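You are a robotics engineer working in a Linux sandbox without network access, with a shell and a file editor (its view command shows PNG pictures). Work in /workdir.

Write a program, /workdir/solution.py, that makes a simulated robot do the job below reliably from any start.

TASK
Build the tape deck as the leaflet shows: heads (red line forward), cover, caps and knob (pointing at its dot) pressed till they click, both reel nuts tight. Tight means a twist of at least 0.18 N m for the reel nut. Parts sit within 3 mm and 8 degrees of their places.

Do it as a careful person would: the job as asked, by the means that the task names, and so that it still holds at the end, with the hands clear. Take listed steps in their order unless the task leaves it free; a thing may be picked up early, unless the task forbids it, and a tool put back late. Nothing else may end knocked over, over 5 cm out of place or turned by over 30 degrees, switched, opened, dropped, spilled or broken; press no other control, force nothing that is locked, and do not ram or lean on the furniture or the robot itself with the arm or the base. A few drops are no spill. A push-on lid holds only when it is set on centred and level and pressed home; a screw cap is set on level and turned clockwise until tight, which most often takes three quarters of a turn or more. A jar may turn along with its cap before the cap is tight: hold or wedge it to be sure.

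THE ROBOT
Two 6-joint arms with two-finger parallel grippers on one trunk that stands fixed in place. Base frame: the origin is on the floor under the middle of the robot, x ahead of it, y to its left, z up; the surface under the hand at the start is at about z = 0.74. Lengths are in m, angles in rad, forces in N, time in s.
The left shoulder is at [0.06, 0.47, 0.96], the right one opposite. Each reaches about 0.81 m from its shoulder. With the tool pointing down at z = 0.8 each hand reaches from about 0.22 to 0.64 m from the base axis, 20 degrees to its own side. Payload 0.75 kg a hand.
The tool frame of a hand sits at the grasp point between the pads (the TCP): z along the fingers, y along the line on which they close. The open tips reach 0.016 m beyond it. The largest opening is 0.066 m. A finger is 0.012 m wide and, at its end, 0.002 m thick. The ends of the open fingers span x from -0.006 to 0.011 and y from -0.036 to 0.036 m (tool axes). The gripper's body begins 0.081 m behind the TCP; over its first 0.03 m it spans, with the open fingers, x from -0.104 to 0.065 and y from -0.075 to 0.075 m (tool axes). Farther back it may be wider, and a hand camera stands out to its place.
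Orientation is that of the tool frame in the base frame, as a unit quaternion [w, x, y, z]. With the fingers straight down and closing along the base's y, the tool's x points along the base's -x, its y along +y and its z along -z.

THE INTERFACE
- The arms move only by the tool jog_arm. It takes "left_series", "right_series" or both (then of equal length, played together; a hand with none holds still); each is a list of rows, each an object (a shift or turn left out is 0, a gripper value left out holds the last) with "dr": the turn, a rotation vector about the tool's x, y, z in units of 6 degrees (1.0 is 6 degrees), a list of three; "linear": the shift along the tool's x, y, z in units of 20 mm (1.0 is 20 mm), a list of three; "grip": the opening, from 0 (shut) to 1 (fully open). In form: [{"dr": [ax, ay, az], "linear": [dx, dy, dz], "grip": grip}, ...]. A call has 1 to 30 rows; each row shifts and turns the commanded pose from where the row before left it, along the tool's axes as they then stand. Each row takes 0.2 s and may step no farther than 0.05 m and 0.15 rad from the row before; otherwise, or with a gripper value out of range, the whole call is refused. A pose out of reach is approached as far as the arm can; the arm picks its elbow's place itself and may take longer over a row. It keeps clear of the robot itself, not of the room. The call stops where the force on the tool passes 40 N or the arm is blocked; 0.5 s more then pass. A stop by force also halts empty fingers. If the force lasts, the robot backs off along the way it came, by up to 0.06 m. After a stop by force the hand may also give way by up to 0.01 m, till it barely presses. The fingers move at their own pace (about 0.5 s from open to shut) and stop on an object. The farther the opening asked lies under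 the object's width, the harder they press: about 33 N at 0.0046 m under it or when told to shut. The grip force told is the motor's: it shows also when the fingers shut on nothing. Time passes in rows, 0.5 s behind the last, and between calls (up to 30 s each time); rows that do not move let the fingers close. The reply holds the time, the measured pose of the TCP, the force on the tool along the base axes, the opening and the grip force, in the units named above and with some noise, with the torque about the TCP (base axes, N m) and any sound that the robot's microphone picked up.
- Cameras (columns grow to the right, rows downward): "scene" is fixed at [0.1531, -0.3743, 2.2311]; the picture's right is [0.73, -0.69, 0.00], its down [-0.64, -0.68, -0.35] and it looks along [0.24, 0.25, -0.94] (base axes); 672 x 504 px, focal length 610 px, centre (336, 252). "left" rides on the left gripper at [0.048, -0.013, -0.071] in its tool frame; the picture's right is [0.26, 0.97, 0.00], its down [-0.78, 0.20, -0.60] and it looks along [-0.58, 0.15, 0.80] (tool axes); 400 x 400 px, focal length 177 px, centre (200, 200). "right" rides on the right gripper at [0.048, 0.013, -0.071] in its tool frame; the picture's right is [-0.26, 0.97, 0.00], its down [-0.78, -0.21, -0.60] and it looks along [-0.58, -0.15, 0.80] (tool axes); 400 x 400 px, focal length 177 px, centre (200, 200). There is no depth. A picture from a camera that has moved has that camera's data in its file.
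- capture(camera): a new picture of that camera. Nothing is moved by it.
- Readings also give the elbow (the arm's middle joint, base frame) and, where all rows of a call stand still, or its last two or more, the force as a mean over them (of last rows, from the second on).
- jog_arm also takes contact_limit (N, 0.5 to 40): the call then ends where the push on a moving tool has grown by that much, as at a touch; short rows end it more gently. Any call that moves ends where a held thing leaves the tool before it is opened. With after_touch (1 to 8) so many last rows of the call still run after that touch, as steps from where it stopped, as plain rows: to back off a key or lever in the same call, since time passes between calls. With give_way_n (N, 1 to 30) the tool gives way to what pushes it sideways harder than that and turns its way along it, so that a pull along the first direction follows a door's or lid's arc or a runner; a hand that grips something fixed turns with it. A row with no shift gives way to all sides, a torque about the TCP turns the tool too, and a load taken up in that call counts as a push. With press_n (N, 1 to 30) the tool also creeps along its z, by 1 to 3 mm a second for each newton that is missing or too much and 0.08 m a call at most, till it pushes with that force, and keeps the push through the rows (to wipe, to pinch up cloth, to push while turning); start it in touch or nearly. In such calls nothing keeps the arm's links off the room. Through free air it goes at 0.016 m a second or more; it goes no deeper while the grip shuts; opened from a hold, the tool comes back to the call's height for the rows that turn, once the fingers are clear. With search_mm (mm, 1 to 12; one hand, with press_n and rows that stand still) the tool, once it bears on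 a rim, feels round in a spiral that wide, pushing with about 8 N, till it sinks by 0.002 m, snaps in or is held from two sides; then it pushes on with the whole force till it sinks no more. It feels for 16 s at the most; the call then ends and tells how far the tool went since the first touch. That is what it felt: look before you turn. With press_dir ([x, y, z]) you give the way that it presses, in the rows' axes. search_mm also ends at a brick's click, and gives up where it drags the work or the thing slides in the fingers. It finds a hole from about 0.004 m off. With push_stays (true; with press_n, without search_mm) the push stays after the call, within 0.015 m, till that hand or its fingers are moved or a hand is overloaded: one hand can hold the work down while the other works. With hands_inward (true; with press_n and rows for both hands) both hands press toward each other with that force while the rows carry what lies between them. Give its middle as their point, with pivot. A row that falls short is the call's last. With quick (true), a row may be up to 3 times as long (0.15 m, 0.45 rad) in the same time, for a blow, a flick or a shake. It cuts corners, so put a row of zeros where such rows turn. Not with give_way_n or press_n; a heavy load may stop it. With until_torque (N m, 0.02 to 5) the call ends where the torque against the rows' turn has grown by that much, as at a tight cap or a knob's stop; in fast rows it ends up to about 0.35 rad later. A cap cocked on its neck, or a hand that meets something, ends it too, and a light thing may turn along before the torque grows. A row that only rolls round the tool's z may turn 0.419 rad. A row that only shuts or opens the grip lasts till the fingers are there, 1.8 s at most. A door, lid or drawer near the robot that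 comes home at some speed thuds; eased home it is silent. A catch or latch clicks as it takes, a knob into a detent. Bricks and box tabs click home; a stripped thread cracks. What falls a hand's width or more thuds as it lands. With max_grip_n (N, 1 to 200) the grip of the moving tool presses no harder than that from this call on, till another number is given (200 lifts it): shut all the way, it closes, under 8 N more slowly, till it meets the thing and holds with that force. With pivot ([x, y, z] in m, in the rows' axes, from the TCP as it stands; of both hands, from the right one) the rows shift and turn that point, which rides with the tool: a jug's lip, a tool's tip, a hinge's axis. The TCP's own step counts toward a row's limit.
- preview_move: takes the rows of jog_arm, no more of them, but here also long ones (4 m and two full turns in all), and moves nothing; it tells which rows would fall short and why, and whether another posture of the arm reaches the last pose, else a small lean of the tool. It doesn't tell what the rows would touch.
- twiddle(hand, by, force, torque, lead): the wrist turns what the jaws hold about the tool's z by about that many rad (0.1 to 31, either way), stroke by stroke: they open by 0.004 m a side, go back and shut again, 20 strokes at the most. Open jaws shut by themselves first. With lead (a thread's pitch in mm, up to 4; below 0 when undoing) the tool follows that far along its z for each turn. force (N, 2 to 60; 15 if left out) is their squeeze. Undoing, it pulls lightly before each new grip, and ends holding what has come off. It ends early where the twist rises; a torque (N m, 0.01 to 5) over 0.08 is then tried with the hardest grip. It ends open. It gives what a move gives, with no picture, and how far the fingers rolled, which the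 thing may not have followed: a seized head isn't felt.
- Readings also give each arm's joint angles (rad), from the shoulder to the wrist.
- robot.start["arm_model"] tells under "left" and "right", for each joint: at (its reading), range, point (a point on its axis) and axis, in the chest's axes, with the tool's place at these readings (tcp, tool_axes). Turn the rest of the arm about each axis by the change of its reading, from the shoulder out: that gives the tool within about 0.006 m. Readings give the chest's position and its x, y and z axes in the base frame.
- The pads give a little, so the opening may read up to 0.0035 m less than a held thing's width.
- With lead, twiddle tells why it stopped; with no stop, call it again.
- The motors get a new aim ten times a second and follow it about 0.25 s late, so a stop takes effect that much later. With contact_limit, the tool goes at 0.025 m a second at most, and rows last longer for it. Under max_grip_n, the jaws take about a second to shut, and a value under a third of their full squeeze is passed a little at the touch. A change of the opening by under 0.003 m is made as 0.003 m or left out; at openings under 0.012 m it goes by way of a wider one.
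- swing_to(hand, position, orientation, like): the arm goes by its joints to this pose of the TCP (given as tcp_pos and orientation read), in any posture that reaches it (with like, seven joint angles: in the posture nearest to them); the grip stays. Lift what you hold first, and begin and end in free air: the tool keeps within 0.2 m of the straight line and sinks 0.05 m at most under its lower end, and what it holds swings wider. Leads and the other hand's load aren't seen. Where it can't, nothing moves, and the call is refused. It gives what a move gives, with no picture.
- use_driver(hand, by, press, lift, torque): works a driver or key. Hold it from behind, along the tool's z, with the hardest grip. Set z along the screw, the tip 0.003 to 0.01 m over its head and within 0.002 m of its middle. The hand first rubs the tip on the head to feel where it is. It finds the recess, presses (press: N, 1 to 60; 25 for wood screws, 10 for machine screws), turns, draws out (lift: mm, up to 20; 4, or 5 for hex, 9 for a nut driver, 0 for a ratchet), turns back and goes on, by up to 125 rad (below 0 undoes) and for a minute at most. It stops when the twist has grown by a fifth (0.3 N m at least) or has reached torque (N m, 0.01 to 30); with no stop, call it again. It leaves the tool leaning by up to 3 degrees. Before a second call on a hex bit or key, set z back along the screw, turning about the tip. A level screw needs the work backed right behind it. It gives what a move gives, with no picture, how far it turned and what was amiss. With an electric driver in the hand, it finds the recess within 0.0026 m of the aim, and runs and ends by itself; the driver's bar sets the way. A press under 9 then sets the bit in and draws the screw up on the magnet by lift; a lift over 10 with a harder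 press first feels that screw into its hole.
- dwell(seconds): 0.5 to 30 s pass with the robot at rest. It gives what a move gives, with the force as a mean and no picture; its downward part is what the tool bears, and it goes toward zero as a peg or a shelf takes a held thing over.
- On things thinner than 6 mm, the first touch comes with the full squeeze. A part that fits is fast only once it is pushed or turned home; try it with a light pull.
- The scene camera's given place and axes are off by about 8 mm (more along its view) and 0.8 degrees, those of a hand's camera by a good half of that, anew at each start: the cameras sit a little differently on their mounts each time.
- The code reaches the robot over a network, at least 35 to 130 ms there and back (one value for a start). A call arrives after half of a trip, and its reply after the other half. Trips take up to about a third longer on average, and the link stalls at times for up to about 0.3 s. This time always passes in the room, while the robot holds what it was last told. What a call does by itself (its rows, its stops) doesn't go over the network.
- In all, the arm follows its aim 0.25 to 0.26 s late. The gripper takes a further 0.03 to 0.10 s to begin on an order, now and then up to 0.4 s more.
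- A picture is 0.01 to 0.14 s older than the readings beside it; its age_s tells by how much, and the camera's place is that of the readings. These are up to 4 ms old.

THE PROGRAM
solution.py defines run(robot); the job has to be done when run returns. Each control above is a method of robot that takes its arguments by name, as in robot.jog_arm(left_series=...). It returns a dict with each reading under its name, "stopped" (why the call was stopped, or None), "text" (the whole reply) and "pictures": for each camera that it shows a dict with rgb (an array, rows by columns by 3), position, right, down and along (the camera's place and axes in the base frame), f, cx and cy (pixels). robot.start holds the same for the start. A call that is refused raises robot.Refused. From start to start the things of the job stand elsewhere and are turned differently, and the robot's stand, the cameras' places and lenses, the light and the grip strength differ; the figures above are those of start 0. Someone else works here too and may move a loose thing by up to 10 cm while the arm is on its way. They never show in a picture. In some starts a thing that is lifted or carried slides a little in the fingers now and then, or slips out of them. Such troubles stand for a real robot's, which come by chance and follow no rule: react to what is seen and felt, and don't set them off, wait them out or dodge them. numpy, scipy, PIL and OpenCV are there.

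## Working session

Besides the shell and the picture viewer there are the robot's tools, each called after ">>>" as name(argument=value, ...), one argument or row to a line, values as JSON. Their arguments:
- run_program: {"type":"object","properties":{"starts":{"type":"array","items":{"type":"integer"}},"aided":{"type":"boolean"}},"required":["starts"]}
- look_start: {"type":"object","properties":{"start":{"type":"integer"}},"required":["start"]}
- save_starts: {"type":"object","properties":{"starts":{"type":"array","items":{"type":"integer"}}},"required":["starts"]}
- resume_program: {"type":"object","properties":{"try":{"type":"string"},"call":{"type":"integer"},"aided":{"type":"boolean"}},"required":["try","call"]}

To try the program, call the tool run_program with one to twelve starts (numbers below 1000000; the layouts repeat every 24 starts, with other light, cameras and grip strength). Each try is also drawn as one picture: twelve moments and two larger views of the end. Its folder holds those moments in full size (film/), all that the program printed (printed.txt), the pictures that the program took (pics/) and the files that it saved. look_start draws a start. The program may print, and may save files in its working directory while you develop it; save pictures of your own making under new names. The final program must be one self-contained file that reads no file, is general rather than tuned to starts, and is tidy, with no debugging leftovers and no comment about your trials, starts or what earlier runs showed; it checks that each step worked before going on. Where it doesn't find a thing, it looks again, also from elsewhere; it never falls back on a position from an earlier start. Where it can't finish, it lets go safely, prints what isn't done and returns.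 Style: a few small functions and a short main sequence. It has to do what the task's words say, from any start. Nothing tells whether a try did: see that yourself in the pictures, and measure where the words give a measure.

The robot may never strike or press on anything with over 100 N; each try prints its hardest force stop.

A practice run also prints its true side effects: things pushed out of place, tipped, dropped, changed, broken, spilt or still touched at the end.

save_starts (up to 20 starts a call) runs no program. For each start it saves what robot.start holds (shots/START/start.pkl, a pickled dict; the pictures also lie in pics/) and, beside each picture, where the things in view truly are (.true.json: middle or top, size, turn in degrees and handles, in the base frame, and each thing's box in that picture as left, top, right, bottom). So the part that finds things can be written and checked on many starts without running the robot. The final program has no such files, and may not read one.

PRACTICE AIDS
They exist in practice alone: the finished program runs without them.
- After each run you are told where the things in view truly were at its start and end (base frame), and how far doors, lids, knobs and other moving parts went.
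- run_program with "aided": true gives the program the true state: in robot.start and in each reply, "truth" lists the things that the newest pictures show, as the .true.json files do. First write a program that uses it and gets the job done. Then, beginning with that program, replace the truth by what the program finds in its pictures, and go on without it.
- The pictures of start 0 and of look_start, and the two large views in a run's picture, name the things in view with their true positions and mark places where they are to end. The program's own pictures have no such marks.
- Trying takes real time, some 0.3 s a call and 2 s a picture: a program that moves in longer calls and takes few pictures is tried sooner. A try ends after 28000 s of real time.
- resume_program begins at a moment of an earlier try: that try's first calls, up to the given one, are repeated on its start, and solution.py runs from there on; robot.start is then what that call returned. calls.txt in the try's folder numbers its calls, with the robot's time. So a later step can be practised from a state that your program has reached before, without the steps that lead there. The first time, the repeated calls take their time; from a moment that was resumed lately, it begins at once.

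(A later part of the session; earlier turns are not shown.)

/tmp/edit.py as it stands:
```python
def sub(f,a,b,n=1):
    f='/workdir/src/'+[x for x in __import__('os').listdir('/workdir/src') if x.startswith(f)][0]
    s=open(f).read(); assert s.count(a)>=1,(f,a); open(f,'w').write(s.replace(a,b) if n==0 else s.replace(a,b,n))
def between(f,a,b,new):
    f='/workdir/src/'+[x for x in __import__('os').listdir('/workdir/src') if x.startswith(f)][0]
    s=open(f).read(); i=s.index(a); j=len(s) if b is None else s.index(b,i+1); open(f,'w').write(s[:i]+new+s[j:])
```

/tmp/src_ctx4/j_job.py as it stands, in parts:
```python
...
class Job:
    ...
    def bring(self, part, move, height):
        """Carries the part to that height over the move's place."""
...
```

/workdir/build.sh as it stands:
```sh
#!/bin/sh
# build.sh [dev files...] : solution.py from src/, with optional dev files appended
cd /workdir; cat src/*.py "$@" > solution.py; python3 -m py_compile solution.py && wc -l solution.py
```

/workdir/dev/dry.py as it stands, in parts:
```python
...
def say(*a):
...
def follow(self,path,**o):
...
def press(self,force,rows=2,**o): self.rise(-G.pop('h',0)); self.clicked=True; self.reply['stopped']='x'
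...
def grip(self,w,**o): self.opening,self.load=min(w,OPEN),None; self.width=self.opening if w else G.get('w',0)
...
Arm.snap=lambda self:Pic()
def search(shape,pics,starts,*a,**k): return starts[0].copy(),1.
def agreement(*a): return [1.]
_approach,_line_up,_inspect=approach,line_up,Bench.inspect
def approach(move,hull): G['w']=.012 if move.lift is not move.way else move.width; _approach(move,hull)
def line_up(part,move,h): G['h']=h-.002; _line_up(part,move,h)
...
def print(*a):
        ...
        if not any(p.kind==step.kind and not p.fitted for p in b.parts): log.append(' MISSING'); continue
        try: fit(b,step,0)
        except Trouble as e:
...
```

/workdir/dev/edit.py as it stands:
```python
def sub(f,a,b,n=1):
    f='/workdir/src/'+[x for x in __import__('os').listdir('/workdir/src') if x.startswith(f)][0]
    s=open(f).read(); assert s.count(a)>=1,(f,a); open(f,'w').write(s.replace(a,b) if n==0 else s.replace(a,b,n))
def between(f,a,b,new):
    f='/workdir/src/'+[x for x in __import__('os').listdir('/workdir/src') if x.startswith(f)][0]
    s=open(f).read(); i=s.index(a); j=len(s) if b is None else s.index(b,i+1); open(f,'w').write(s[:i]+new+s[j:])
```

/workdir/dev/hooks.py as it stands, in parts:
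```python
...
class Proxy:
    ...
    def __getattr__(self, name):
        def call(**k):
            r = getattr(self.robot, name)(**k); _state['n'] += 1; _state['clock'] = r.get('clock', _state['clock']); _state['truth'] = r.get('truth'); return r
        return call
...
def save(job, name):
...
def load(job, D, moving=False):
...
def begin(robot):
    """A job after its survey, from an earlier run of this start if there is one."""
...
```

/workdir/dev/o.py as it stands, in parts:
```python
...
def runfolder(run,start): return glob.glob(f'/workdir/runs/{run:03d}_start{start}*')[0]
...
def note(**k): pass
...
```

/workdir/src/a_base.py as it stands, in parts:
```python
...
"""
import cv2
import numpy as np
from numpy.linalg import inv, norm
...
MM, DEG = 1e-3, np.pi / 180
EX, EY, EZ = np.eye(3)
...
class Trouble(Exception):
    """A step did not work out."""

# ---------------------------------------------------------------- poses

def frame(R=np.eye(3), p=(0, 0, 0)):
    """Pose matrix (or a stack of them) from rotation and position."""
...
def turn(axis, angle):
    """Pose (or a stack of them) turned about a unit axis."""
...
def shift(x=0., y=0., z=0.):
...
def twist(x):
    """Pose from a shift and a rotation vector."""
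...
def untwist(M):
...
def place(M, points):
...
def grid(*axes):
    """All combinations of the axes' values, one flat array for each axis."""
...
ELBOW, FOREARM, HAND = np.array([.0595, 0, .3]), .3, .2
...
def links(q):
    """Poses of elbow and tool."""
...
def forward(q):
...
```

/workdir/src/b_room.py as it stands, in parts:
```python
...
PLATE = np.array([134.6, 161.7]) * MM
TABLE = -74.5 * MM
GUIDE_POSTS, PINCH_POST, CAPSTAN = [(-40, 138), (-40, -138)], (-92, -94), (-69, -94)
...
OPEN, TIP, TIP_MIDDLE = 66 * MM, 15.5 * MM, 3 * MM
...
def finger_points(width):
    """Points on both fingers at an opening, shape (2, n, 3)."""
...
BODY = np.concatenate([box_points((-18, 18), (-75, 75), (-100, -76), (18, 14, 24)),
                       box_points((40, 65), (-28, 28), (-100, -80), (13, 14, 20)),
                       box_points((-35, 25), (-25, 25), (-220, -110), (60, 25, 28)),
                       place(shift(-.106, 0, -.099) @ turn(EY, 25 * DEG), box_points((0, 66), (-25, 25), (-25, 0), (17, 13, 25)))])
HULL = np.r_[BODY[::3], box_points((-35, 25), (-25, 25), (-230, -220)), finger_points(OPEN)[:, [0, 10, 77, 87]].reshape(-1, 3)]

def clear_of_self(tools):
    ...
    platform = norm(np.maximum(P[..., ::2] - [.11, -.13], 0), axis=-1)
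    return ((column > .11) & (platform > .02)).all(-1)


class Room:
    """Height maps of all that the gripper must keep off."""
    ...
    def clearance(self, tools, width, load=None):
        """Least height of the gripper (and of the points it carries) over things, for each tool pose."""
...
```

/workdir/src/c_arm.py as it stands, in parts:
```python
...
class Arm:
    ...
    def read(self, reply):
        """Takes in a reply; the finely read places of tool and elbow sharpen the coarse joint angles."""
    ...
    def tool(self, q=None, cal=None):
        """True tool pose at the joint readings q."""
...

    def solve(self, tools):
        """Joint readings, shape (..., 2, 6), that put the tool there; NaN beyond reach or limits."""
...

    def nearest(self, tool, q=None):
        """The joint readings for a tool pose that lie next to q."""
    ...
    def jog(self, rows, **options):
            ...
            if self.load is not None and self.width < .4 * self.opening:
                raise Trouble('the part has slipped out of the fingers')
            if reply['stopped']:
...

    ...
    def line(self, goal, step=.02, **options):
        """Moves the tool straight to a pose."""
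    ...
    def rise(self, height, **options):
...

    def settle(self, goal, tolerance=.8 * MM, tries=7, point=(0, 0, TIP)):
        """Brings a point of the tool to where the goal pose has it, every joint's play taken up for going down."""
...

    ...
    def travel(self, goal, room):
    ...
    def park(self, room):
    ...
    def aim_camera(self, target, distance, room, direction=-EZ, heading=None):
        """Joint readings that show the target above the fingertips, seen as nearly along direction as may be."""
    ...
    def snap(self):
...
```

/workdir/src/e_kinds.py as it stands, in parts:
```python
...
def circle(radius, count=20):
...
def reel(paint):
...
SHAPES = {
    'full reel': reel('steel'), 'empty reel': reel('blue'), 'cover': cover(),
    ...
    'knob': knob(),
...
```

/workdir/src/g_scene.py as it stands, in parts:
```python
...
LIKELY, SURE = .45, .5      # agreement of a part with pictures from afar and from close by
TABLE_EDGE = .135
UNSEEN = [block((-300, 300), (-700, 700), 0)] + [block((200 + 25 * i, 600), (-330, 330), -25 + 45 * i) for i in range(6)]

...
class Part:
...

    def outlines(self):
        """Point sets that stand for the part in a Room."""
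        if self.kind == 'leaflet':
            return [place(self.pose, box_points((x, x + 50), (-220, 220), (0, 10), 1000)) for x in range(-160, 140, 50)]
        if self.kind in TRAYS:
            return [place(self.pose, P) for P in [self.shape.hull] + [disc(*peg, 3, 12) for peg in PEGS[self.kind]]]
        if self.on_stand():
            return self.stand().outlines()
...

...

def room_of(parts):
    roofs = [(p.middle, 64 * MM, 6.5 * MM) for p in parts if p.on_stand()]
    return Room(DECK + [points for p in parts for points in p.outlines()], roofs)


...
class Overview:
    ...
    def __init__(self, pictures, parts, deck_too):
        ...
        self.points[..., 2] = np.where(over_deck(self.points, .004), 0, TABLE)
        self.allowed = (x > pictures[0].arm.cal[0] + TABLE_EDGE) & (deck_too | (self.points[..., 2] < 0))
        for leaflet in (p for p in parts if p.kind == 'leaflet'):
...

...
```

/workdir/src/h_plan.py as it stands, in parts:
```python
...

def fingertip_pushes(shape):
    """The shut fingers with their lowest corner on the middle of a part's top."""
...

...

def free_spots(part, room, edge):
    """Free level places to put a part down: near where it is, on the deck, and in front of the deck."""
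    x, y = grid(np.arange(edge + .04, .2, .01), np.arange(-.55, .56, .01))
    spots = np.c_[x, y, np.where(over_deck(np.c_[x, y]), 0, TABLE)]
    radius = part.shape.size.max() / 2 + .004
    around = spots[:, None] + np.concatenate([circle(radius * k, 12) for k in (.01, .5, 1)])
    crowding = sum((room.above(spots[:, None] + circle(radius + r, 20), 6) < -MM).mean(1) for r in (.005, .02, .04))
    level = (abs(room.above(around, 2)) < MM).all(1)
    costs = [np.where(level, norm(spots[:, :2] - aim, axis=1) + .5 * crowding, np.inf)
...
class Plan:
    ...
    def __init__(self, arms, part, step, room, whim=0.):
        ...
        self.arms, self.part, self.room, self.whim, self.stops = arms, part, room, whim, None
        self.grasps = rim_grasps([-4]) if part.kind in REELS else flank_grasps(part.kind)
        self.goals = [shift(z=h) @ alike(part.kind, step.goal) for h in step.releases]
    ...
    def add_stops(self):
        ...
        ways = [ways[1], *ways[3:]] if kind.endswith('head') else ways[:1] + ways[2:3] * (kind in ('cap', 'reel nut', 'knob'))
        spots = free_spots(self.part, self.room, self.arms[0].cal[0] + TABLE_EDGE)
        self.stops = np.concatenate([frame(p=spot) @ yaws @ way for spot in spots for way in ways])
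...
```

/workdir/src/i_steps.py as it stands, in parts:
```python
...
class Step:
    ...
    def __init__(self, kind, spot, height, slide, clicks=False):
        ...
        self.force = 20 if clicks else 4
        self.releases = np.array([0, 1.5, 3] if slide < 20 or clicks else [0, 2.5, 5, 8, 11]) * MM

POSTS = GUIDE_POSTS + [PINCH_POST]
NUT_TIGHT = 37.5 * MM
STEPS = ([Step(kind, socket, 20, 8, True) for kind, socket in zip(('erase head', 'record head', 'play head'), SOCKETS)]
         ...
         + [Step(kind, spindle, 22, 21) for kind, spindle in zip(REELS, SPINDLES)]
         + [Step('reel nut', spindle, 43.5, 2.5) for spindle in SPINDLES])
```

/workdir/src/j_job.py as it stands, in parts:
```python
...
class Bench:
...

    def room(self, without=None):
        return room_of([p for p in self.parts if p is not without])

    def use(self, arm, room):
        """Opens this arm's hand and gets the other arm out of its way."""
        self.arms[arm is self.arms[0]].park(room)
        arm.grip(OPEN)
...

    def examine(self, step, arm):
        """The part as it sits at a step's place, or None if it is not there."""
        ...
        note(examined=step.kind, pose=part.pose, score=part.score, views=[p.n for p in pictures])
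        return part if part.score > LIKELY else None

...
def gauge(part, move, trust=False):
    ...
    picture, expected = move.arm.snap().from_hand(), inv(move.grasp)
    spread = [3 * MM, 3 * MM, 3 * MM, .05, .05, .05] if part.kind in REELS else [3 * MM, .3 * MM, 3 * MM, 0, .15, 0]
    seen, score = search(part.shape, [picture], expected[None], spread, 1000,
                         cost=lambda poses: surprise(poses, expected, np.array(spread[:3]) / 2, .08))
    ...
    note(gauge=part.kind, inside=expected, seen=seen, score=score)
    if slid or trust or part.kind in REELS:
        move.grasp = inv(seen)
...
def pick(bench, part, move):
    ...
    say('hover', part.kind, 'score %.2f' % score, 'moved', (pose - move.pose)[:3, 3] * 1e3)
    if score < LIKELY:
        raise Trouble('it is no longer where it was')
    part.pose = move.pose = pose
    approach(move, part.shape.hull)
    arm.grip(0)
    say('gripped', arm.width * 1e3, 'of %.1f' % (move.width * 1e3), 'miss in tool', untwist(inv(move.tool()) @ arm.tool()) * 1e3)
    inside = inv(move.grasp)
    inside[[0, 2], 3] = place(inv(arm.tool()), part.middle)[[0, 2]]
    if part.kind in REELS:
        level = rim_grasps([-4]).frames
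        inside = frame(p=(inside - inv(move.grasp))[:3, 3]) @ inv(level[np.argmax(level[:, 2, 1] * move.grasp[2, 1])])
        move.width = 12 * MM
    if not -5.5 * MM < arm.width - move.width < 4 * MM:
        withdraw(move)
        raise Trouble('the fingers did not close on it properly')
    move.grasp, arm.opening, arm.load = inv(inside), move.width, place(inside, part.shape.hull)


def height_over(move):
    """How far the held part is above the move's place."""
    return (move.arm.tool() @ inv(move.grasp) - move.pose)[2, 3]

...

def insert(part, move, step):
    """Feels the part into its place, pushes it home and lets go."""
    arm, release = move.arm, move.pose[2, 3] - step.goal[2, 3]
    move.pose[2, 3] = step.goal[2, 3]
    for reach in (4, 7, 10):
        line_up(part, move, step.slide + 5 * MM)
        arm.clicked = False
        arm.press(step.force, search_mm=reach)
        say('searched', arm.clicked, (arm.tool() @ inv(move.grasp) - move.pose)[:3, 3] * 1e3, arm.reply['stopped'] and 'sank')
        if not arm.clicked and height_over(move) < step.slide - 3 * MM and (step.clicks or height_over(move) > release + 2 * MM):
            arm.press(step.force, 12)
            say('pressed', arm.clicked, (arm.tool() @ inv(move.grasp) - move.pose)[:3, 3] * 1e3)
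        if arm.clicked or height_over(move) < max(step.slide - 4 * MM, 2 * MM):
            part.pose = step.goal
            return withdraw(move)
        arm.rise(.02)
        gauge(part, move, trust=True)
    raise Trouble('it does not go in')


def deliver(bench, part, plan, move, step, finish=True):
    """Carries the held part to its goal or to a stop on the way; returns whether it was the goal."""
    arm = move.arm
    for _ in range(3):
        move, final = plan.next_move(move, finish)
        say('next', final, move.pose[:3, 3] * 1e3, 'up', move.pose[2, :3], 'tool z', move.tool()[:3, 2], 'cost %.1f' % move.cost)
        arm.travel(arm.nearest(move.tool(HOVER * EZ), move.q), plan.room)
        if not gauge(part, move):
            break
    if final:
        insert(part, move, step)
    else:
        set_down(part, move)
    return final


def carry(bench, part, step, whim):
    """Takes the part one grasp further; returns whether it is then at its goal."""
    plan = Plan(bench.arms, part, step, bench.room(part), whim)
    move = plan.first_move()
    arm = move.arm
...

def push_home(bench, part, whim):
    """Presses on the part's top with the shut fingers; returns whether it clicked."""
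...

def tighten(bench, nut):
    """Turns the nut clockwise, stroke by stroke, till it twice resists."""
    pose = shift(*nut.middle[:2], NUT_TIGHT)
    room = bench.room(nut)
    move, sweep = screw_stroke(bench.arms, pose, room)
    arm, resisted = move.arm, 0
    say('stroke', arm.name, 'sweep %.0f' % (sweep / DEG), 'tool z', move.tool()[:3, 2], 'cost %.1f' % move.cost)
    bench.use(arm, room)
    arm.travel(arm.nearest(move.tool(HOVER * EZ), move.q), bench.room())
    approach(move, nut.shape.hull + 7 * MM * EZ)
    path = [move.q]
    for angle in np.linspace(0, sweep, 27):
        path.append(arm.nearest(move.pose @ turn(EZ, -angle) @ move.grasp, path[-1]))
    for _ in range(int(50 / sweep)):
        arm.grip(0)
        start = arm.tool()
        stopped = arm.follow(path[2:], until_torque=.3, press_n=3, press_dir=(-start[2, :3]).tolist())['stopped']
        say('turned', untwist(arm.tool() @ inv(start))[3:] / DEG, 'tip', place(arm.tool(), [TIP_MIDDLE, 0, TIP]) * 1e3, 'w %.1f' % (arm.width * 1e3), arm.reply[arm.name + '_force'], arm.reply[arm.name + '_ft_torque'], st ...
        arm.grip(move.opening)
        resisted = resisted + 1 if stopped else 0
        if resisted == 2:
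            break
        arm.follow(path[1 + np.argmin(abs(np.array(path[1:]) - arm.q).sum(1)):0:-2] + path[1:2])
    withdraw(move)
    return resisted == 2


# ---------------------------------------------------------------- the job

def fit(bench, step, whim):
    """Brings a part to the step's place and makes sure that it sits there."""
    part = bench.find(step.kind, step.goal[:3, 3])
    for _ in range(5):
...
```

View /tmp/m.png

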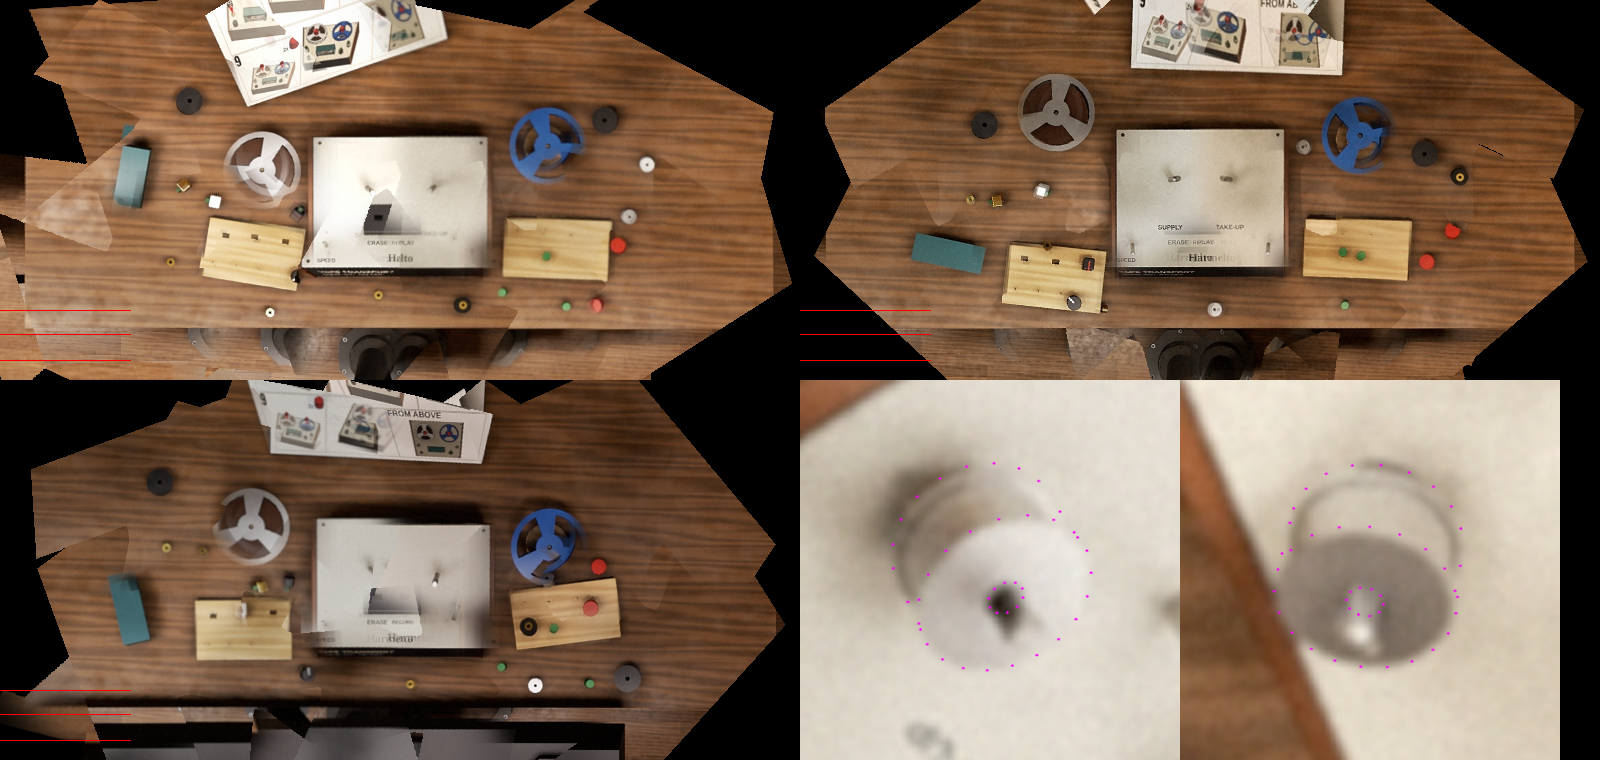

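```bash
cd /workdir && export OMP_NUM_THREADS=1 && python3 - <<'E'
exec(open('dev/o.py').read())
import re
qs=set()
for s in (48,50,53,54):
    for l in open(runfolder(21,s)+'/jog.txt'):
        if "meet the robot" in l or 'meet' in l:
            q=np.array(re.search(r' q \[([^\]]*)\]',l).group(1).split(),float)/1e3
            k=tuple(np.round(q,1))
            if k in qs: continue
            qs.add(k); e,M=links(q); P=place(M,HULL)+[.06,-.47,.96]; w=M[:3,3]-.2*M[:3,2]+[.06,-.47,.96]
            print(s,l.split()[2],q,'minx',P[P[:,0].argmin()],'wrist',w,'tip',M[:3,3]+[.06,-.47,.96],re.search(r'would meet ([^;]*)',l).group(1))
D=pickle.load(open('dev/selfcol.pkl','rb')); print([np.shape(d) for d in D])
E
```

```text
48 r [ 1.121  0.069  2.479 -0.595  0.634  1.183] minx [ 0.127 -0.232  1.023] wrist [ 0.168 -0.247  1.007] tip [ 0.231 -0.268  0.818] the robot's body
48 r [ 1.123 -0.05   2.605  2.375 -0.403 -0.845] minx [ 0.109 -0.294  1.027] wrist [ 0.151 -0.28   1.013] tip [ 0.224 -0.254  0.828] the robot's body
48 r [ 1.133 -0.117  2.618  2.349 -0.397 -0.291] minx [ 0.103 -0.282  1.039] wrist [ 0.146 -0.286  1.024] tip [ 0.224 -0.249  0.844] the robot's body
53 r [ 1.112  0.165  2.258 -0.258  0.58  -0.051] minx [ 0.157 -0.192  0.886] wrist [ 0.195 -0.196  1.02 ] tip [ 0.234 -0.181  0.825] the robot's body
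53 r [ 1.113  0.165  2.26  -0.258  0.579 -0.05 ] minx [ 0.156 -0.192  0.886] wrist [ 0.195 -0.196  1.02 ] tip [ 0.233 -0.182  0.824] the robot's body
53 r [ 0.81  -0.047  2.642 -0.545  0.571 -0.686] minx [ 0.157 -0.298  1.023] wrist [ 0.199 -0.324  1.006] tip [ 0.245 -0.357  0.814] the robot's body
53 r [-0.726  0.026  2.618  0.423  0.781 -1.719] minx [ 0.16  -0.592  0.871] wrist [ 0.217 -0.61   0.995] tip [ 0.222 -0.537  0.809] the robot's body
54 r [ 1.301  0.533  1.681 -0.287  0.583  0.646] minx [ 0.137 -0.053  1.026] wrist [ 0.178 -0.042  1.008] tip [0.227 0.017 0.824] the robot's body
54 r [1.207 0.424 1.909 0.016 0.354 2.707] minx [ 0.14  -0.045  0.906] wrist [ 0.2   -0.101  1.002] tip [ 0.231 -0.019  0.822] the robot's body
54 r [ 0.833  0.028  2.577 -0.434  0.683  0.531] minx [ 0.164 -0.342  0.899] wrist [ 0.209 -0.306  1.   ] tip [ 0.235 -0.356  0.809] the robot's body
[(10606, 6), (165, 6)]
```

```bash
cd /workdir && export OMP_NUM_THREADS=1 && python3 - <<'E'
exec(open('dev/o.py').read())
Q=np.array([[ 1.121,0.069,2.479,-0.595,0.634,1.183],[ 1.123,-0.05,2.605,2.375,-0.403,-0.845],[ 1.133,-0.117,2.618,2.349,-0.397,-0.291],[ 1.112,0.165,2.258,-0.258,0.58,-0.051],[ 0.81,-0.047,2.642,-0.545,0.571,-0.686],[-0.726,0.026,2.618,0.423,0.781,-1.719],[ 1.301,0.533,1.681,-0.287,0.583,0.646],[1.207,0.424,1.909,0.016,0.354,2.707],[ 0.833,0.028,2.577,-0.434,0.683,0.531]])
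free,hit=pickle.load(open('dev/selfcol.pkl','rb'))
F=finger_points(OPEN).reshape(-1,3)
def d(q,x,z,H): 
    P=place(forward(q),H); return norm(np.maximum(P[...,::2]-[x,z],0),axis=-1).min(-1)
def col(q):
    P=place(forward(q),HULL); return norm(np.maximum(P, [-9, -9, -.03]) + [0, 0, .03], axis=-1).min(-1)
hit=hit[col(hit)>.11]
print(len(hit), col(Q))
for H,name in ((HULL,'hull'),(np.r_[BODY,F],'all'),(F,'fing'),(np.array([[0,0,0.]]),'tcp')):
  for x,z in ((.11,-.13),(.11,-.18),(.14,-.16),(.14,-.18),(.11,-.1)):
    print(name,x,z,(d(Q,x,z,H)*1e3).round(),'hit',np.percentile(d(hit,x,z,H)*1e3,[0,50,90,100]).round(),'free',np.percentile(d(free[::3],x,z,H)*1e3,[0,.3,1,3]).round())
E
```

```text
71 [0.187 0.168 0.17  0.259 0.145 0.118 0.413 0.325 0.148]
hull 0.11 -0.13 [28. 33. 30. 32. 37. 25. 29. 28. 24.] hit [ 0.  2. 13. 36.] free [ 0.  0.  4. 19.]
hull 0.11 -0.18 [48. 44. 46. 39. 50. 33. 39. 38. 40.] hit [ 0. 25. 44. 56.] free [ 0.  8. 24. 43.]
hull 0.14 -0.16 [16.  9. 15.  3. 18.  2.  6.  2. 10.] hit [ 0.  0. 22. 32.] free [ 0.  0.  0. 12.]
hull 0.14 -0.18 [21. 23. 35. 23. 23. 22. 26. 22. 11.] hit [ 0. 11. 40. 48.] free [ 0.  0.  5. 22.]
hull 0.11 -0.1 [ 0.  3. 14. 14. 14. 11. 12. 12.  0.] hit [ 0.  0.  9. 17.] free [0. 0. 0. 7.]
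all 0.11 -0.13 [ 9.  6.  9. 11. 11.  9.  6.  7.  9.] hit [ 0.  0.  2. 12.] free [ 0.  0.  3. 14.]
all 0.11 -0.18 [43. 42. 46. 39. 44. 33. 39. 36. 35.] hit [ 0. 19. 40. 52.] free [ 0.  6. 21. 40.]
all 0.14 -0.16 [ 8.  7. 15.  3.  8.  1.  6.  1.  0.] hit [ 0.  0. 19. 28.] free [0. 0. 0. 8.]
all 0.14 -0.18 [21. 23. 35. 23. 21. 21. 26. 21. 11.] hit [ 0.  7. 38. 46.] free [ 0.  0.  0. 19.]
all 0.11 -0.1 [0. 0. 0. 0. 0. 0. 0. 0. 0.] hit [0. 0. 0. 3.] free [0. 0. 0. 4.]
fing 0.11 -0.13 [ 9.  6.  9. 11. 11.  9.  6.  7.  9.] hit [ 0.  0. 55. 89.] free [ 0.  0.  7. 21.]
fing 0.11 -0.18 [43. 42. 46. 39. 44. 33. 39. 36. 35.] hit [  0.  26.  80. 124.] free [ 0.  9. 25. 46.]
fing 0.14 -0.16 [ 8.  7. 15.  3.  8.  1.  6.  1.  0.] hit [ 0.  0. 45. 90.] free [ 0.  0.  0. 12.]
fing 0.14 -0.18 [21. 23. 35. 23. 21. 21. 26. 21. 11.] hit [  0.  10.  61. 105.] free [ 0.  0.  3. 23.]
fing 0.11 -0.1 [0. 0. 0. 0. 0. 0. 0. 0. 0.] hit [ 0.  0. 50. 84.] free [ 0.  0.  0. 12.]
tcp 0.11 -0.13 [61. 54. 56. 64. 75. 52. 57. 61. 65.] hit [  3.  51. 118. 158.] free [ 0. 25. 37. 59.]
tcp 0.11 -0.18 [72. 72. 84. 78. 83. 59. 72. 74. 71.] hit [  3.  66. 132. 168.] free [ 4. 38. 54. 78.]
tcp 0.14 -0.16 [36. 37. 50. 42. 47. 24. 36. 38. 36.] hit [  0.  34.  96. 133.] free [ 0.  8. 25. 46.]
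tcp 0.14 -0.18 [49. 54. 69. 56. 57. 36. 51. 52. 45.] hit [  0.  43. 106. 142.] free [ 0. 14. 32. 54.]
tcp 0.11 -0.1 [61. 54. 54. 64. 75. 52. 57. 61. 65.] hit [  2.  51. 118. 158.] free [ 0. 12. 28. 48.]
```

```bash
cd /workdir && export OMP_NUM_THREADS=1
python3 - <<'E'
exec(open('dev/edit.py').read())
sub('b_',"finger_points(OPEN)[:, [0, 10, 77, 87]].reshape(-1, 3)]","finger_points(OPEN)[:, [11, 18, 20, 77, 84, 86]].reshape(-1, 3)]")
sub('b_',"(platform > .02)","(platform > .014)")
sub('b_',"TABLE = -74.5 * MM","TABLE, TABLE_EDGE = -74.5 * MM, -235 * MM")
sub('g_',"TABLE_EDGE = .135\n","")
sub('g_',"(x > pictures[0].arm.cal[0] + TABLE_EDGE)","(x > TABLE_EDGE - .03)")
sub('g_',"def room_of(parts):","def room_of(parts, more=()):")
sub('g_',"for points in p.outlines()], roofs)","for points in p.outlines()] + list(more), roofs)")
sub('h_',"def free_spots(part, room, edge):","def free_spots(part, room):")
sub('h_',"""    x, y = grid(np.arange(edge + .04, .2, .01), np.arange(-.55, .56, .01))
    spots = np.c_[x, y, np.where(over_deck(np.c_[x, y]), 0, TABLE)]
    radius = part.shape.size.max() / 2 + .004
""","""    radius = part.shape.size.max() / 2 + .004
    x, y = grid(np.arange(TABLE_EDGE + .025 + radius, .2, .01), np.arange(-.55, .56, .01))
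    spots = np.c_[x, y, np.where(over_deck(np.c_[x, y]), 0, TABLE)]
""")
sub('h_',"free_spots(self.part, self.room, self.arms[0].cal[0] + TABLE_EDGE)","free_spots(self.part, self.room)")
sub('h_',"def fingertip_pushes(shape):",'''def reel_holds():
    """How the fingers hold a reel over its spindle: sloping a little, the hub drooping below them."""
    grasps = rim_grasps([3])
    grasps.frames = shift(z=6 * MM) @ grasps.frames
    return grasps


def fingertip_pushes(shape):''')
sub('h_',"rim_grasps([-4]) if part.kind","reel_holds() if part.kind")
sub('i_',"[0, 2.5, 5, 8, 11]","[0, 2.5, 5, 7.5]")
sub('i_',"NUT_TIGHT = 37.5 * MM","NUT_TIGHT = 37 * MM")
sub('i_',"spindle, 43.5, 2.5)","spindle, 44, 2.5)")
sub('c_',"""                raise Trouble('the part has slipped""","""                self.load = None
                raise Trouble('the part has slipped""")
sub('c_',"    def solve(self, tools):",'''    def outlines(self):
        """Point sets that stand for this arm and its load in a Room."""
        elbow, wrist = place(twist(self.cal[:6]) @ links(self.q)[0], [0, 0, 0]), place(self.tool(), -HAND * EZ)
        forearm = np.concatenate([joint + circle(.06) + .05 * EZ for joint in (elbow, wrist)])
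        return [forearm, place(self.tool(), HULL), place(self.tool(), self.load)]

    def solve(self, tools):''')
sub('c_',"tolerance=.8 * MM, tries=7","tolerance=.9 * MM, tries=5")
sub('j_',"""    def room(self, without=None):
        return room_of([p for p in self.parts if p is not without])
""","""    def room(self, without=None, more=()):
        return room_of([p for p in self.parts if p is not without], more)

    def other(self, arm):
        return self.arms[arm is self.arms[0]]
""")
sub('j_',"self.arms[arm is self.arms[0]].park(room)","self.other(arm).park(room)")
sub('j_',"def examine(self, step, arm):","def examine(self, step):")
sub('j_',"return part if part.score > LIKELY else None","return part if part.score > LIKELY / 2 else None")
sub('j_',"    spread = [3 * MM, 3 * MM, 3 * MM, .05, .05, .05] if part.kind in REELS else [3 * MM, .3 * MM, 3 * MM, 0, .15, 0]\n","    spread = [3 * MM, .3 * MM, 3 * MM, 0, .15, 0]\n")
sub('j_',"if slid or trust or part.kind in REELS:","if slid or trust:")
between('j_',"    if score < LIKELY:\n        raise Trouble('it is no longer","def height_over",'''    if score < LIKELY:
        raise Trouble('it is no longer where it was')
    if part.kind not in REELS:
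        part.pose = move.pose = pose
    approach(move, part.shape.hull)
    arm.grip(0)
    say('gripped', arm.width * 1e3, 'of %.1f' % (move.width * 1e3), 'miss in tool', untwist(inv(move.tool()) @ arm.tool()) * 1e3)
    inside = inv(move.grasp)
    inside[[0, 2], 3] = place(inv(arm.tool()), part.middle)[[0, 2]]
    width = 12 * MM if part.kind in REELS else move.width
    if not width - 5.5 * MM < arm.width < move.width + 4 * MM:
        withdraw(move)
        raise Trouble('the fingers did not close on it properly')
    if part.kind in REELS:
        holds = reel_holds().frames
        inside = inv(holds[np.argmax(holds[:, 2, 1] * move.grasp[2, 1])])
    move.grasp, move.width = inv(inside), width
    arm.opening, arm.load = width, place(inside, part.shape.hull)


''')
between('j_',"def insert(","def push_home",'''def insert(part, move, step):
    """Feels the part into its place, pushes it home and lets go."""
    arm, release = move.arm, move.pose[2, 3] - step.goal[2, 3]
    move.pose[2, 3] = step.goal[2, 3]
    for reach in (4, 7, 10):
        line_up(part, move, step.slide + 5 * MM)
        arm.clicked = False
        arm.press(step.force, search_mm=reach)
        say('searched', arm.clicked, (arm.tool() @ inv(move.grasp) - move.pose)[:3, 3] * 1e3, arm.reply['stopped'] and 'sank')
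        if not arm.clicked and height_over(move) < step.slide - 3 * MM and (step.clicks or height_over(move) > release + 2 * MM):
            arm.press(step.force, 12)
            say('pressed', arm.clicked, (arm.tool() @ inv(move.grasp) - move.pose)[:3, 3] * 1e3)
        if arm.clicked or height_over(move) < max(step.slide - 4 * MM, 4.5 * MM):
            part.pose = step.goal
            return withdraw(move)
        arm.rise(.02)
        gauge(part, move, trust=True)
    raise Trouble('it does not go in')


def watch(bench, reel, move):
    """Where the other arm sees the lower mouth of the held reel's bore."""
    holder, watcher = move.arm, bench.other(move.arm)
    expected, room = holder.tool() @ inv(move.grasp), bench.room(reel, holder.outlines())
    outward, pictures = np.arctan2(*(expected[:3, 3] - watcher.cal[:3])[1::-1]), []
    for side in (1, -1):
        watcher.travel(watcher.aim_camera(expected[:3, 3], .2, room, slanted(outward + side, .5)), room)
        pictures.append(watcher.snap())
    pose, score = search(reel.shape, pictures, expected[None], [4 * MM, 4 * MM, 4 * MM, .1, .1, 0], 2000, 14)
    say('watched %.2f' % score, 'off expected', (pose - expected)[:3, 3] * 1e3, 'off goal', (pose - move.pose)[:3, 3] * 1e3, 'up', pose[:3, 2])
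    note(watched=reel.kind, pose=pose, score=score, views=[p.n for p in pictures])
    if score < LIKELY:
        raise Trouble('it is not to be seen in the fingers')
    return place(pose, -6 * MM * EZ)


def slip_on(bench, reel, move, step):
    """Lowers the reel on to its spindle while the other arm watches, for it gives way too easily to be felt in."""
    arm, release = move.arm, move.pose[2, 3] - step.goal[2, 3]
    move.pose[2, 3] = step.goal[2, 3]
    for attempt in range(6):
        line_up(reel, move, step.slide + 9 * MM)
        inside = inv(move.grasp)
        inside[:3, 3] = place(inv(arm.tool()), watch(bench, reel, move)) + 6 * MM * inside[:3, 2]
        move.grasp = inv(inside)
        line_up(reel, move, step.slide + 3 * MM)
        arm.line(move.tool((step.slide - 3 * MM) * EZ), step=2 * MM)
        swirl = np.r_[circle(1 + .5 * attempt, 8), circle(2 + .5 * attempt, 8), [[0, 0, 0], [0, 0, -4]]] * MM
        arm.follow([arm.nearest(move.tool(offset + (step.slide - 3 * MM) * EZ)) for offset in swirl])
        mouth = watch(bench, reel, move) + 6 * MM * EZ - step.goal[:3, 3]
        if norm(mouth[:2]) < 2.5 * MM and mouth[2] < step.slide - 2.5 * MM:
            bench.other(arm).park(bench.room(reel, arm.outlines()))
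            arm.line(move.tool(release * EZ), step=3 * MM)
            reel.pose = step.goal
            return withdraw(move)
    raise Trouble('it does not go on')


def deliver(bench, part, plan, move, step, finish=True):
    """Carries the held part to its goal or to a stop on the way; returns whether it was the goal."""
    arm = move.arm
    for _ in range(3):
        move, final = plan.next_move(move, finish)
        say('next', final, move.pose[:3, 3] * 1e3, 'up', move.pose[2, :3], 'tool z', move.tool()[:3, 2], 'cost %.1f' % move.cost)
        arm.travel(arm.nearest(move.tool(HOVER * EZ), move.q), plan.room)
        if part.kind in REELS or not gauge(part, move):
            break
    if part.kind in REELS:
        slip_on(bench, part, move, step)
    elif final:
        insert(part, move, step)
    else:
        set_down(part, move)
    return final


def let_go(arm, room):
    """Lowers what the hand still holds till it is borne, and leaves it there."""
    if arm.load is not None:
        with suppress(Trouble):
            arm.rise(-max(room.clearance(arm.tool(), arm.opening, arm.load), 0), contact_limit=10)
        arm.grip(arm.opening + 2 * SPACE[0])
        arm.line(arm.tool() @ shift(z=-HOVER))


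def carry(bench, part, step, whim):
    """Takes the part one grasp further; returns whether it is then at its goal."""
    plan = Plan(bench.arms, part, step, bench.room(part), whim)
    move = plan.first_move()
    arm = move.arm
    say('move', arm.name, 'tool z', move.tool()[:3, 2], 'x', move.tool()[:3, 0], 'way', move.way, 'cost %.1f' % move.cost)
    pick(bench, part, move)
    try:
        arm.line(frame(p=HOVER * move.lift) @ arm.tool())
        if part.kind not in REELS:
            gauge(part, move)
        return deliver(bench, part, plan, move, step)
    except Trouble:
        if arm.load is not None and part.kind not in REELS:
            with suppress(Trouble):
                arm.rise(.02)
                deliver(bench, part, plan, move, step, finish=False)
        spot = place(arm.tool() @ inv(move.grasp), [0, 0, 0])
        part.pose = shift(*spot[:2], floors(part.kind, spot, [])[-1]) @ rests(part.kind)[0]
        let_go(arm, plan.room)
        raise


''')
between('j_',"def tighten(","# ------------------",'''def tighten(bench, nut):
    """Turns the nut clockwise, stroke by stroke; returns whether it has resisted twice running."""
    room = bench.room(nut)
    move, sweep = screw_stroke(bench.arms, shift(*nut.middle[:2], NUT_TIGHT + 6 * MM), room)
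    arm, resisted = move.arm, 0
    move.opening += 6 * MM
    say('stroke', arm.name, 'sweep %.0f' % (sweep / DEG), 'tool z', move.tool()[:3, 2], 'cost %.1f' % move.cost)
    bench.use(arm, room)
    arm.travel(arm.nearest(move.tool(HOVER * EZ), move.q), bench.room())
    approach(move, nut.shape.hull)
    path = [move.q]
    for angle in np.arange(4 * DEG, sweep, 4 * DEG):
        path.append(arm.nearest(move.pose @ turn(EZ, -angle) @ move.grasp, path[-1]))
    for _ in range(int(45 / sweep)):
        arm.grip(0)
        if arm.width < nut.shape.size[0] - 6 * MM:
            break
        start = arm.tool()
        stopped = arm.follow(path[1:], until_torque=.3)['stopped']
        say('turned', untwist(arm.tool() @ inv(start))[3:] / DEG, 'tip', place(arm.tool(), [TIP_MIDDLE, 0, TIP]) * 1e3, 'w %.1f' % (arm.width * 1e3), arm.reply[arm.name + '_force'], arm.reply[arm.name + '_ft_torque'], stopped)
        arm.grip(move.opening)
        resisted = resisted + 1 if stopped else 0
        if resisted == 2:
            break
        arm.follow(path[np.argmin(abs(np.array(path) - arm.q).sum(1)):0:-2] + path[:1])
        if norm(arm.tool()[:3, 3] - move.tool()[:3, 3]) > 2.5 * MM:
            arm.line(move.tool())
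    withdraw(move)
    return resisted == 2


''')
between('j_',"def fit(",None,'''def bring(bench, step, whim):
    """Brings a part to the step's place, in as many grasps as it takes."""
    part = bench.find(step.kind, step.goal[:3, 3])
    for _ in range(6):
        if carry(bench, part, step, whim):
            return part
        part = bench.find(step.kind, part.middle)
    raise Trouble('it does not get to its place')


def secure(bench, part, step):
    """Makes sure that a part at its place sits right down, has clicked or is screwed tight."""
    fast = any(arm.clicked for arm in bench.arms) if step.clicks else step.kind != 'reel nut'
    for attempt in range(4):
        seen = bench.examine(step)
        if not seen or norm(seen.middle[:2] - step.goal[:2, 3]) > 3 * MM:
            raise Trouble('it is not at its place')
        part.pose = seen.pose
        if step.kind == 'reel nut':
            if fast and part.middle[2] < NUT_TIGHT + 1.5 * MM:
                return
            fast = tighten(bench, part)
        elif fast and part.middle[2] < step.goal[2, 3] + 2.5 * MM:
            return
        else:
            fast |= push_home(bench, part, attempt)
    raise Trouble('it does not go home')


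def do_step(bench, step):
    for attempt in range(5):
        for arm in bench.arms:
            arm.clicked = False
        try:
            part = bring(bench, step, attempt)
            secure(bench, part, step)
            part.fitted = part.checked = True
            return
        except Trouble as trouble:
            print(f'The {step.kind}: {trouble}.')
            say('TROUBLE', trouble)
    raise Trouble(f'the {step.kind} cannot be fitted')


def run(robot):
    bench = Bench(robot)
    bench.survey()
    for step in STEPS:
        do_step(bench, step)
''')
sub('a_',"import cv2\n","from contextlib import suppress\n\nimport cv2\n")
E
sed -i 's/try: fit(b,step,0)/try: p=bring(b,step,0); secure(b,p,step); p.fitted=True/' dev/dry.py
python3 - <<'E'
s=open('/workdir/dev/dry.py').read()
s=s.replace("def search(shape,pics,starts,*a,**k): return starts[0].copy(),1.","def search(shape,pics,starts,*a,**k):\n    M=starts[0].copy()\n    if len(starts)==12 and shape is SHAPES['reel nut']: M[2,3]=.037\n    return M,1.")
open('/workdir/dev/dry.py','w').write(s)
E
(python3 dev/dry.py 48 53 > /tmp/d1.txt 2>&1 &  python3 dev/dry.py 50 54 > /tmp/d2.txt 2>&1; wait); cat /tmp/d1.txt /tmp/d2.txt
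```

```text
48 26s  | eras l50/[7]>40_ l29[1]>29 | reco l10[5]>10_ l39[2]>50 | play l19[5]>20_ r50[2]>40 | cove l0[3]>0_ l29[1]>29 | knob l7[0]>7 | spac l7[0]>7 | spac l7[3]>7_ r0[0]>0 | spac l45[3]>44 | guid r37[2]>37 | guid r7[0]>7 | pinc r7[0]>7 | cap r37[2]>37 | cap r7[0]>7 | cap r7[0]>7 | reel l37[2]>37 | reel r29[1]>29 | full l65/[3]>87 | empt r65/[2]>87 | reel r45[2]>44 l80 | reel r22[0]>22 r110
53 31s  | eras l19[5]>19_ r39[2]>50 | reco l10[5]>10_ l40[2]>49 | play l30[7]>60_ r50[2]>40 | cove l40[1]>40 | knob r7[0]>7 | spac r0[1]>0 | spac l45[8]>45_ r0[0]>0 | spac l45[8]>45_ r0[0]>0 | guid r7[0]>7 | guid r11/[2]>44 | pinc r7[0]>7 | cap r7[0]>7 | cap r7[0]>7 | cap r7[0]>7 | reel l37[1]>37 | reel r7[0]>7 | full l65/[2]>87 | empt r65/[3]>87 | reel r15[0]>15 r120 | reel r7[0]>7 r120
50 22s  | eras l20[0]>19 | reco l10[6]>10_ r50[3]>40 | play l0[5]>0_ r50[2]>40 | cove l29[1]>29 | knob l7[0]>7 | spac l7[0]>7 | spac l0[3]>0_ r15[1]>15 | spac MISSING | guid l7[0]>7 | guid r30/[6]>29 | pinc r7[0]>7 | cap r7[3]>7_ l7[0]>7 | cap r7[0]>7 | cap r7[0]>7 | reel l37[2]>37 | reel r37[1]>37 | full l65/[3]>87 | empt r65/[3]>87 | reel r7[4]>7_ l37[1]>37 l60 | reel r37[1]>37 r50
54 33s  | eras l20[8]>19_ r39[5]>50_ r9[0]>9 | reco l50[2]>40 | play l10[8]>10_ l39[5]>50_ r9[0]>9 | cove l40[1]>40 | knob l7[0]>7 | spac r7[0]>7 | spac r15[1]>15 | spac l45[9]>45_ r0[0]>0 | guid r7[0]>7 | guid r7[0]>7 | pinc r7[0]>7 | cap r7[0]>7 | cap r7[0]>7 | cap r7[0]>7 | reel l37[1]>37 | reel r7[0]>7 | full l65/[3]>87 | empt r65/[2]>87 | reel r7[0]>7 r120 | reel r7[0]>7 r120
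```

```bash
cd /workdir && python3 - <<'E'
s=open('dev/hooks.py').read()
s=s.replace("            r = getattr(self.robot, name)(**k);","            if _state['clock'] > _state.get('limit', 1e9): raise TimeoutError('dev time limit')\n            r = getattr(self.robot, name)(**k);")
s+='''_print = print
def print(*a, **k):
    if 'file' in k: _print(*a, **k)
    else: say('PRINT', *a)
'''
open('dev/hooks.py','w').write(s)
E
cat > dev/exp8.py <<'E'
def inspect_all(bench):
    say('missing', missing(bench.parts))
    for kind in missing(bench.parts):
        bench.seek(kind)
    for p in sorted([p for p in bench.parts if p.kind not in FIXTURES and not p.checked], key=lambda p: p.middle[1]):
        if p in bench.parts:
            try:
                q = bench.inspect(p)
                if not q or q.kind != p.kind: say('LOST', p.kind); bench.seek(p.kind, p.middle)
            except Trouble as e: say('TROUBLE', e)
    say('missing', missing(bench.parts))
    save(bench, 'inspected.pkl')
def run(robot):
    try:
        first = 0
        if RESUME:
            folder = glob.glob('/workdir/runs/' + RESUME[0])[0]
            fake = Proxy(robot); fake.start = pickle.load(open('/workdir/shots/%d/start.pkl' % (int(folder.split('start')[-1]) % 24), 'rb'))
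            bench = Bench(fake); D = pickle.load(open(folder + '/after%d.pkl' % RESUME[1], 'rb')); load(bench, D, True); _state['n'] = D['n']; first = RESUME[1] + 1
        else:
            bench = begin(robot)
            if INSPECT: _state['limit'] = 1500; inspect_all(bench)
        for i, step in list(enumerate(STEPS))[first:]:
            if ONLY and i not in ONLY: continue
            say('=====', i, step.kind); _state['limit'] = _state['clock'] + (1000 if i > 17 else 600)
            try:
                do_step(bench, step)
            except Trouble as e:
                say('FAILED', e); _print('FAILED', i, e)
            save(bench, 'after%d.pkl' % i)
    except Exception as e:
        say(traceback.format_exc()); _print('CRASH', repr(e))
E
cat > dev/cfg.py <<'E'
RESUME, INSPECT, ONLY = None, True, range(14, 20)
E
./build.sh dev/hooks.py dev/cfg.py dev/exp8.py
```

```text
1814 solution.py
```

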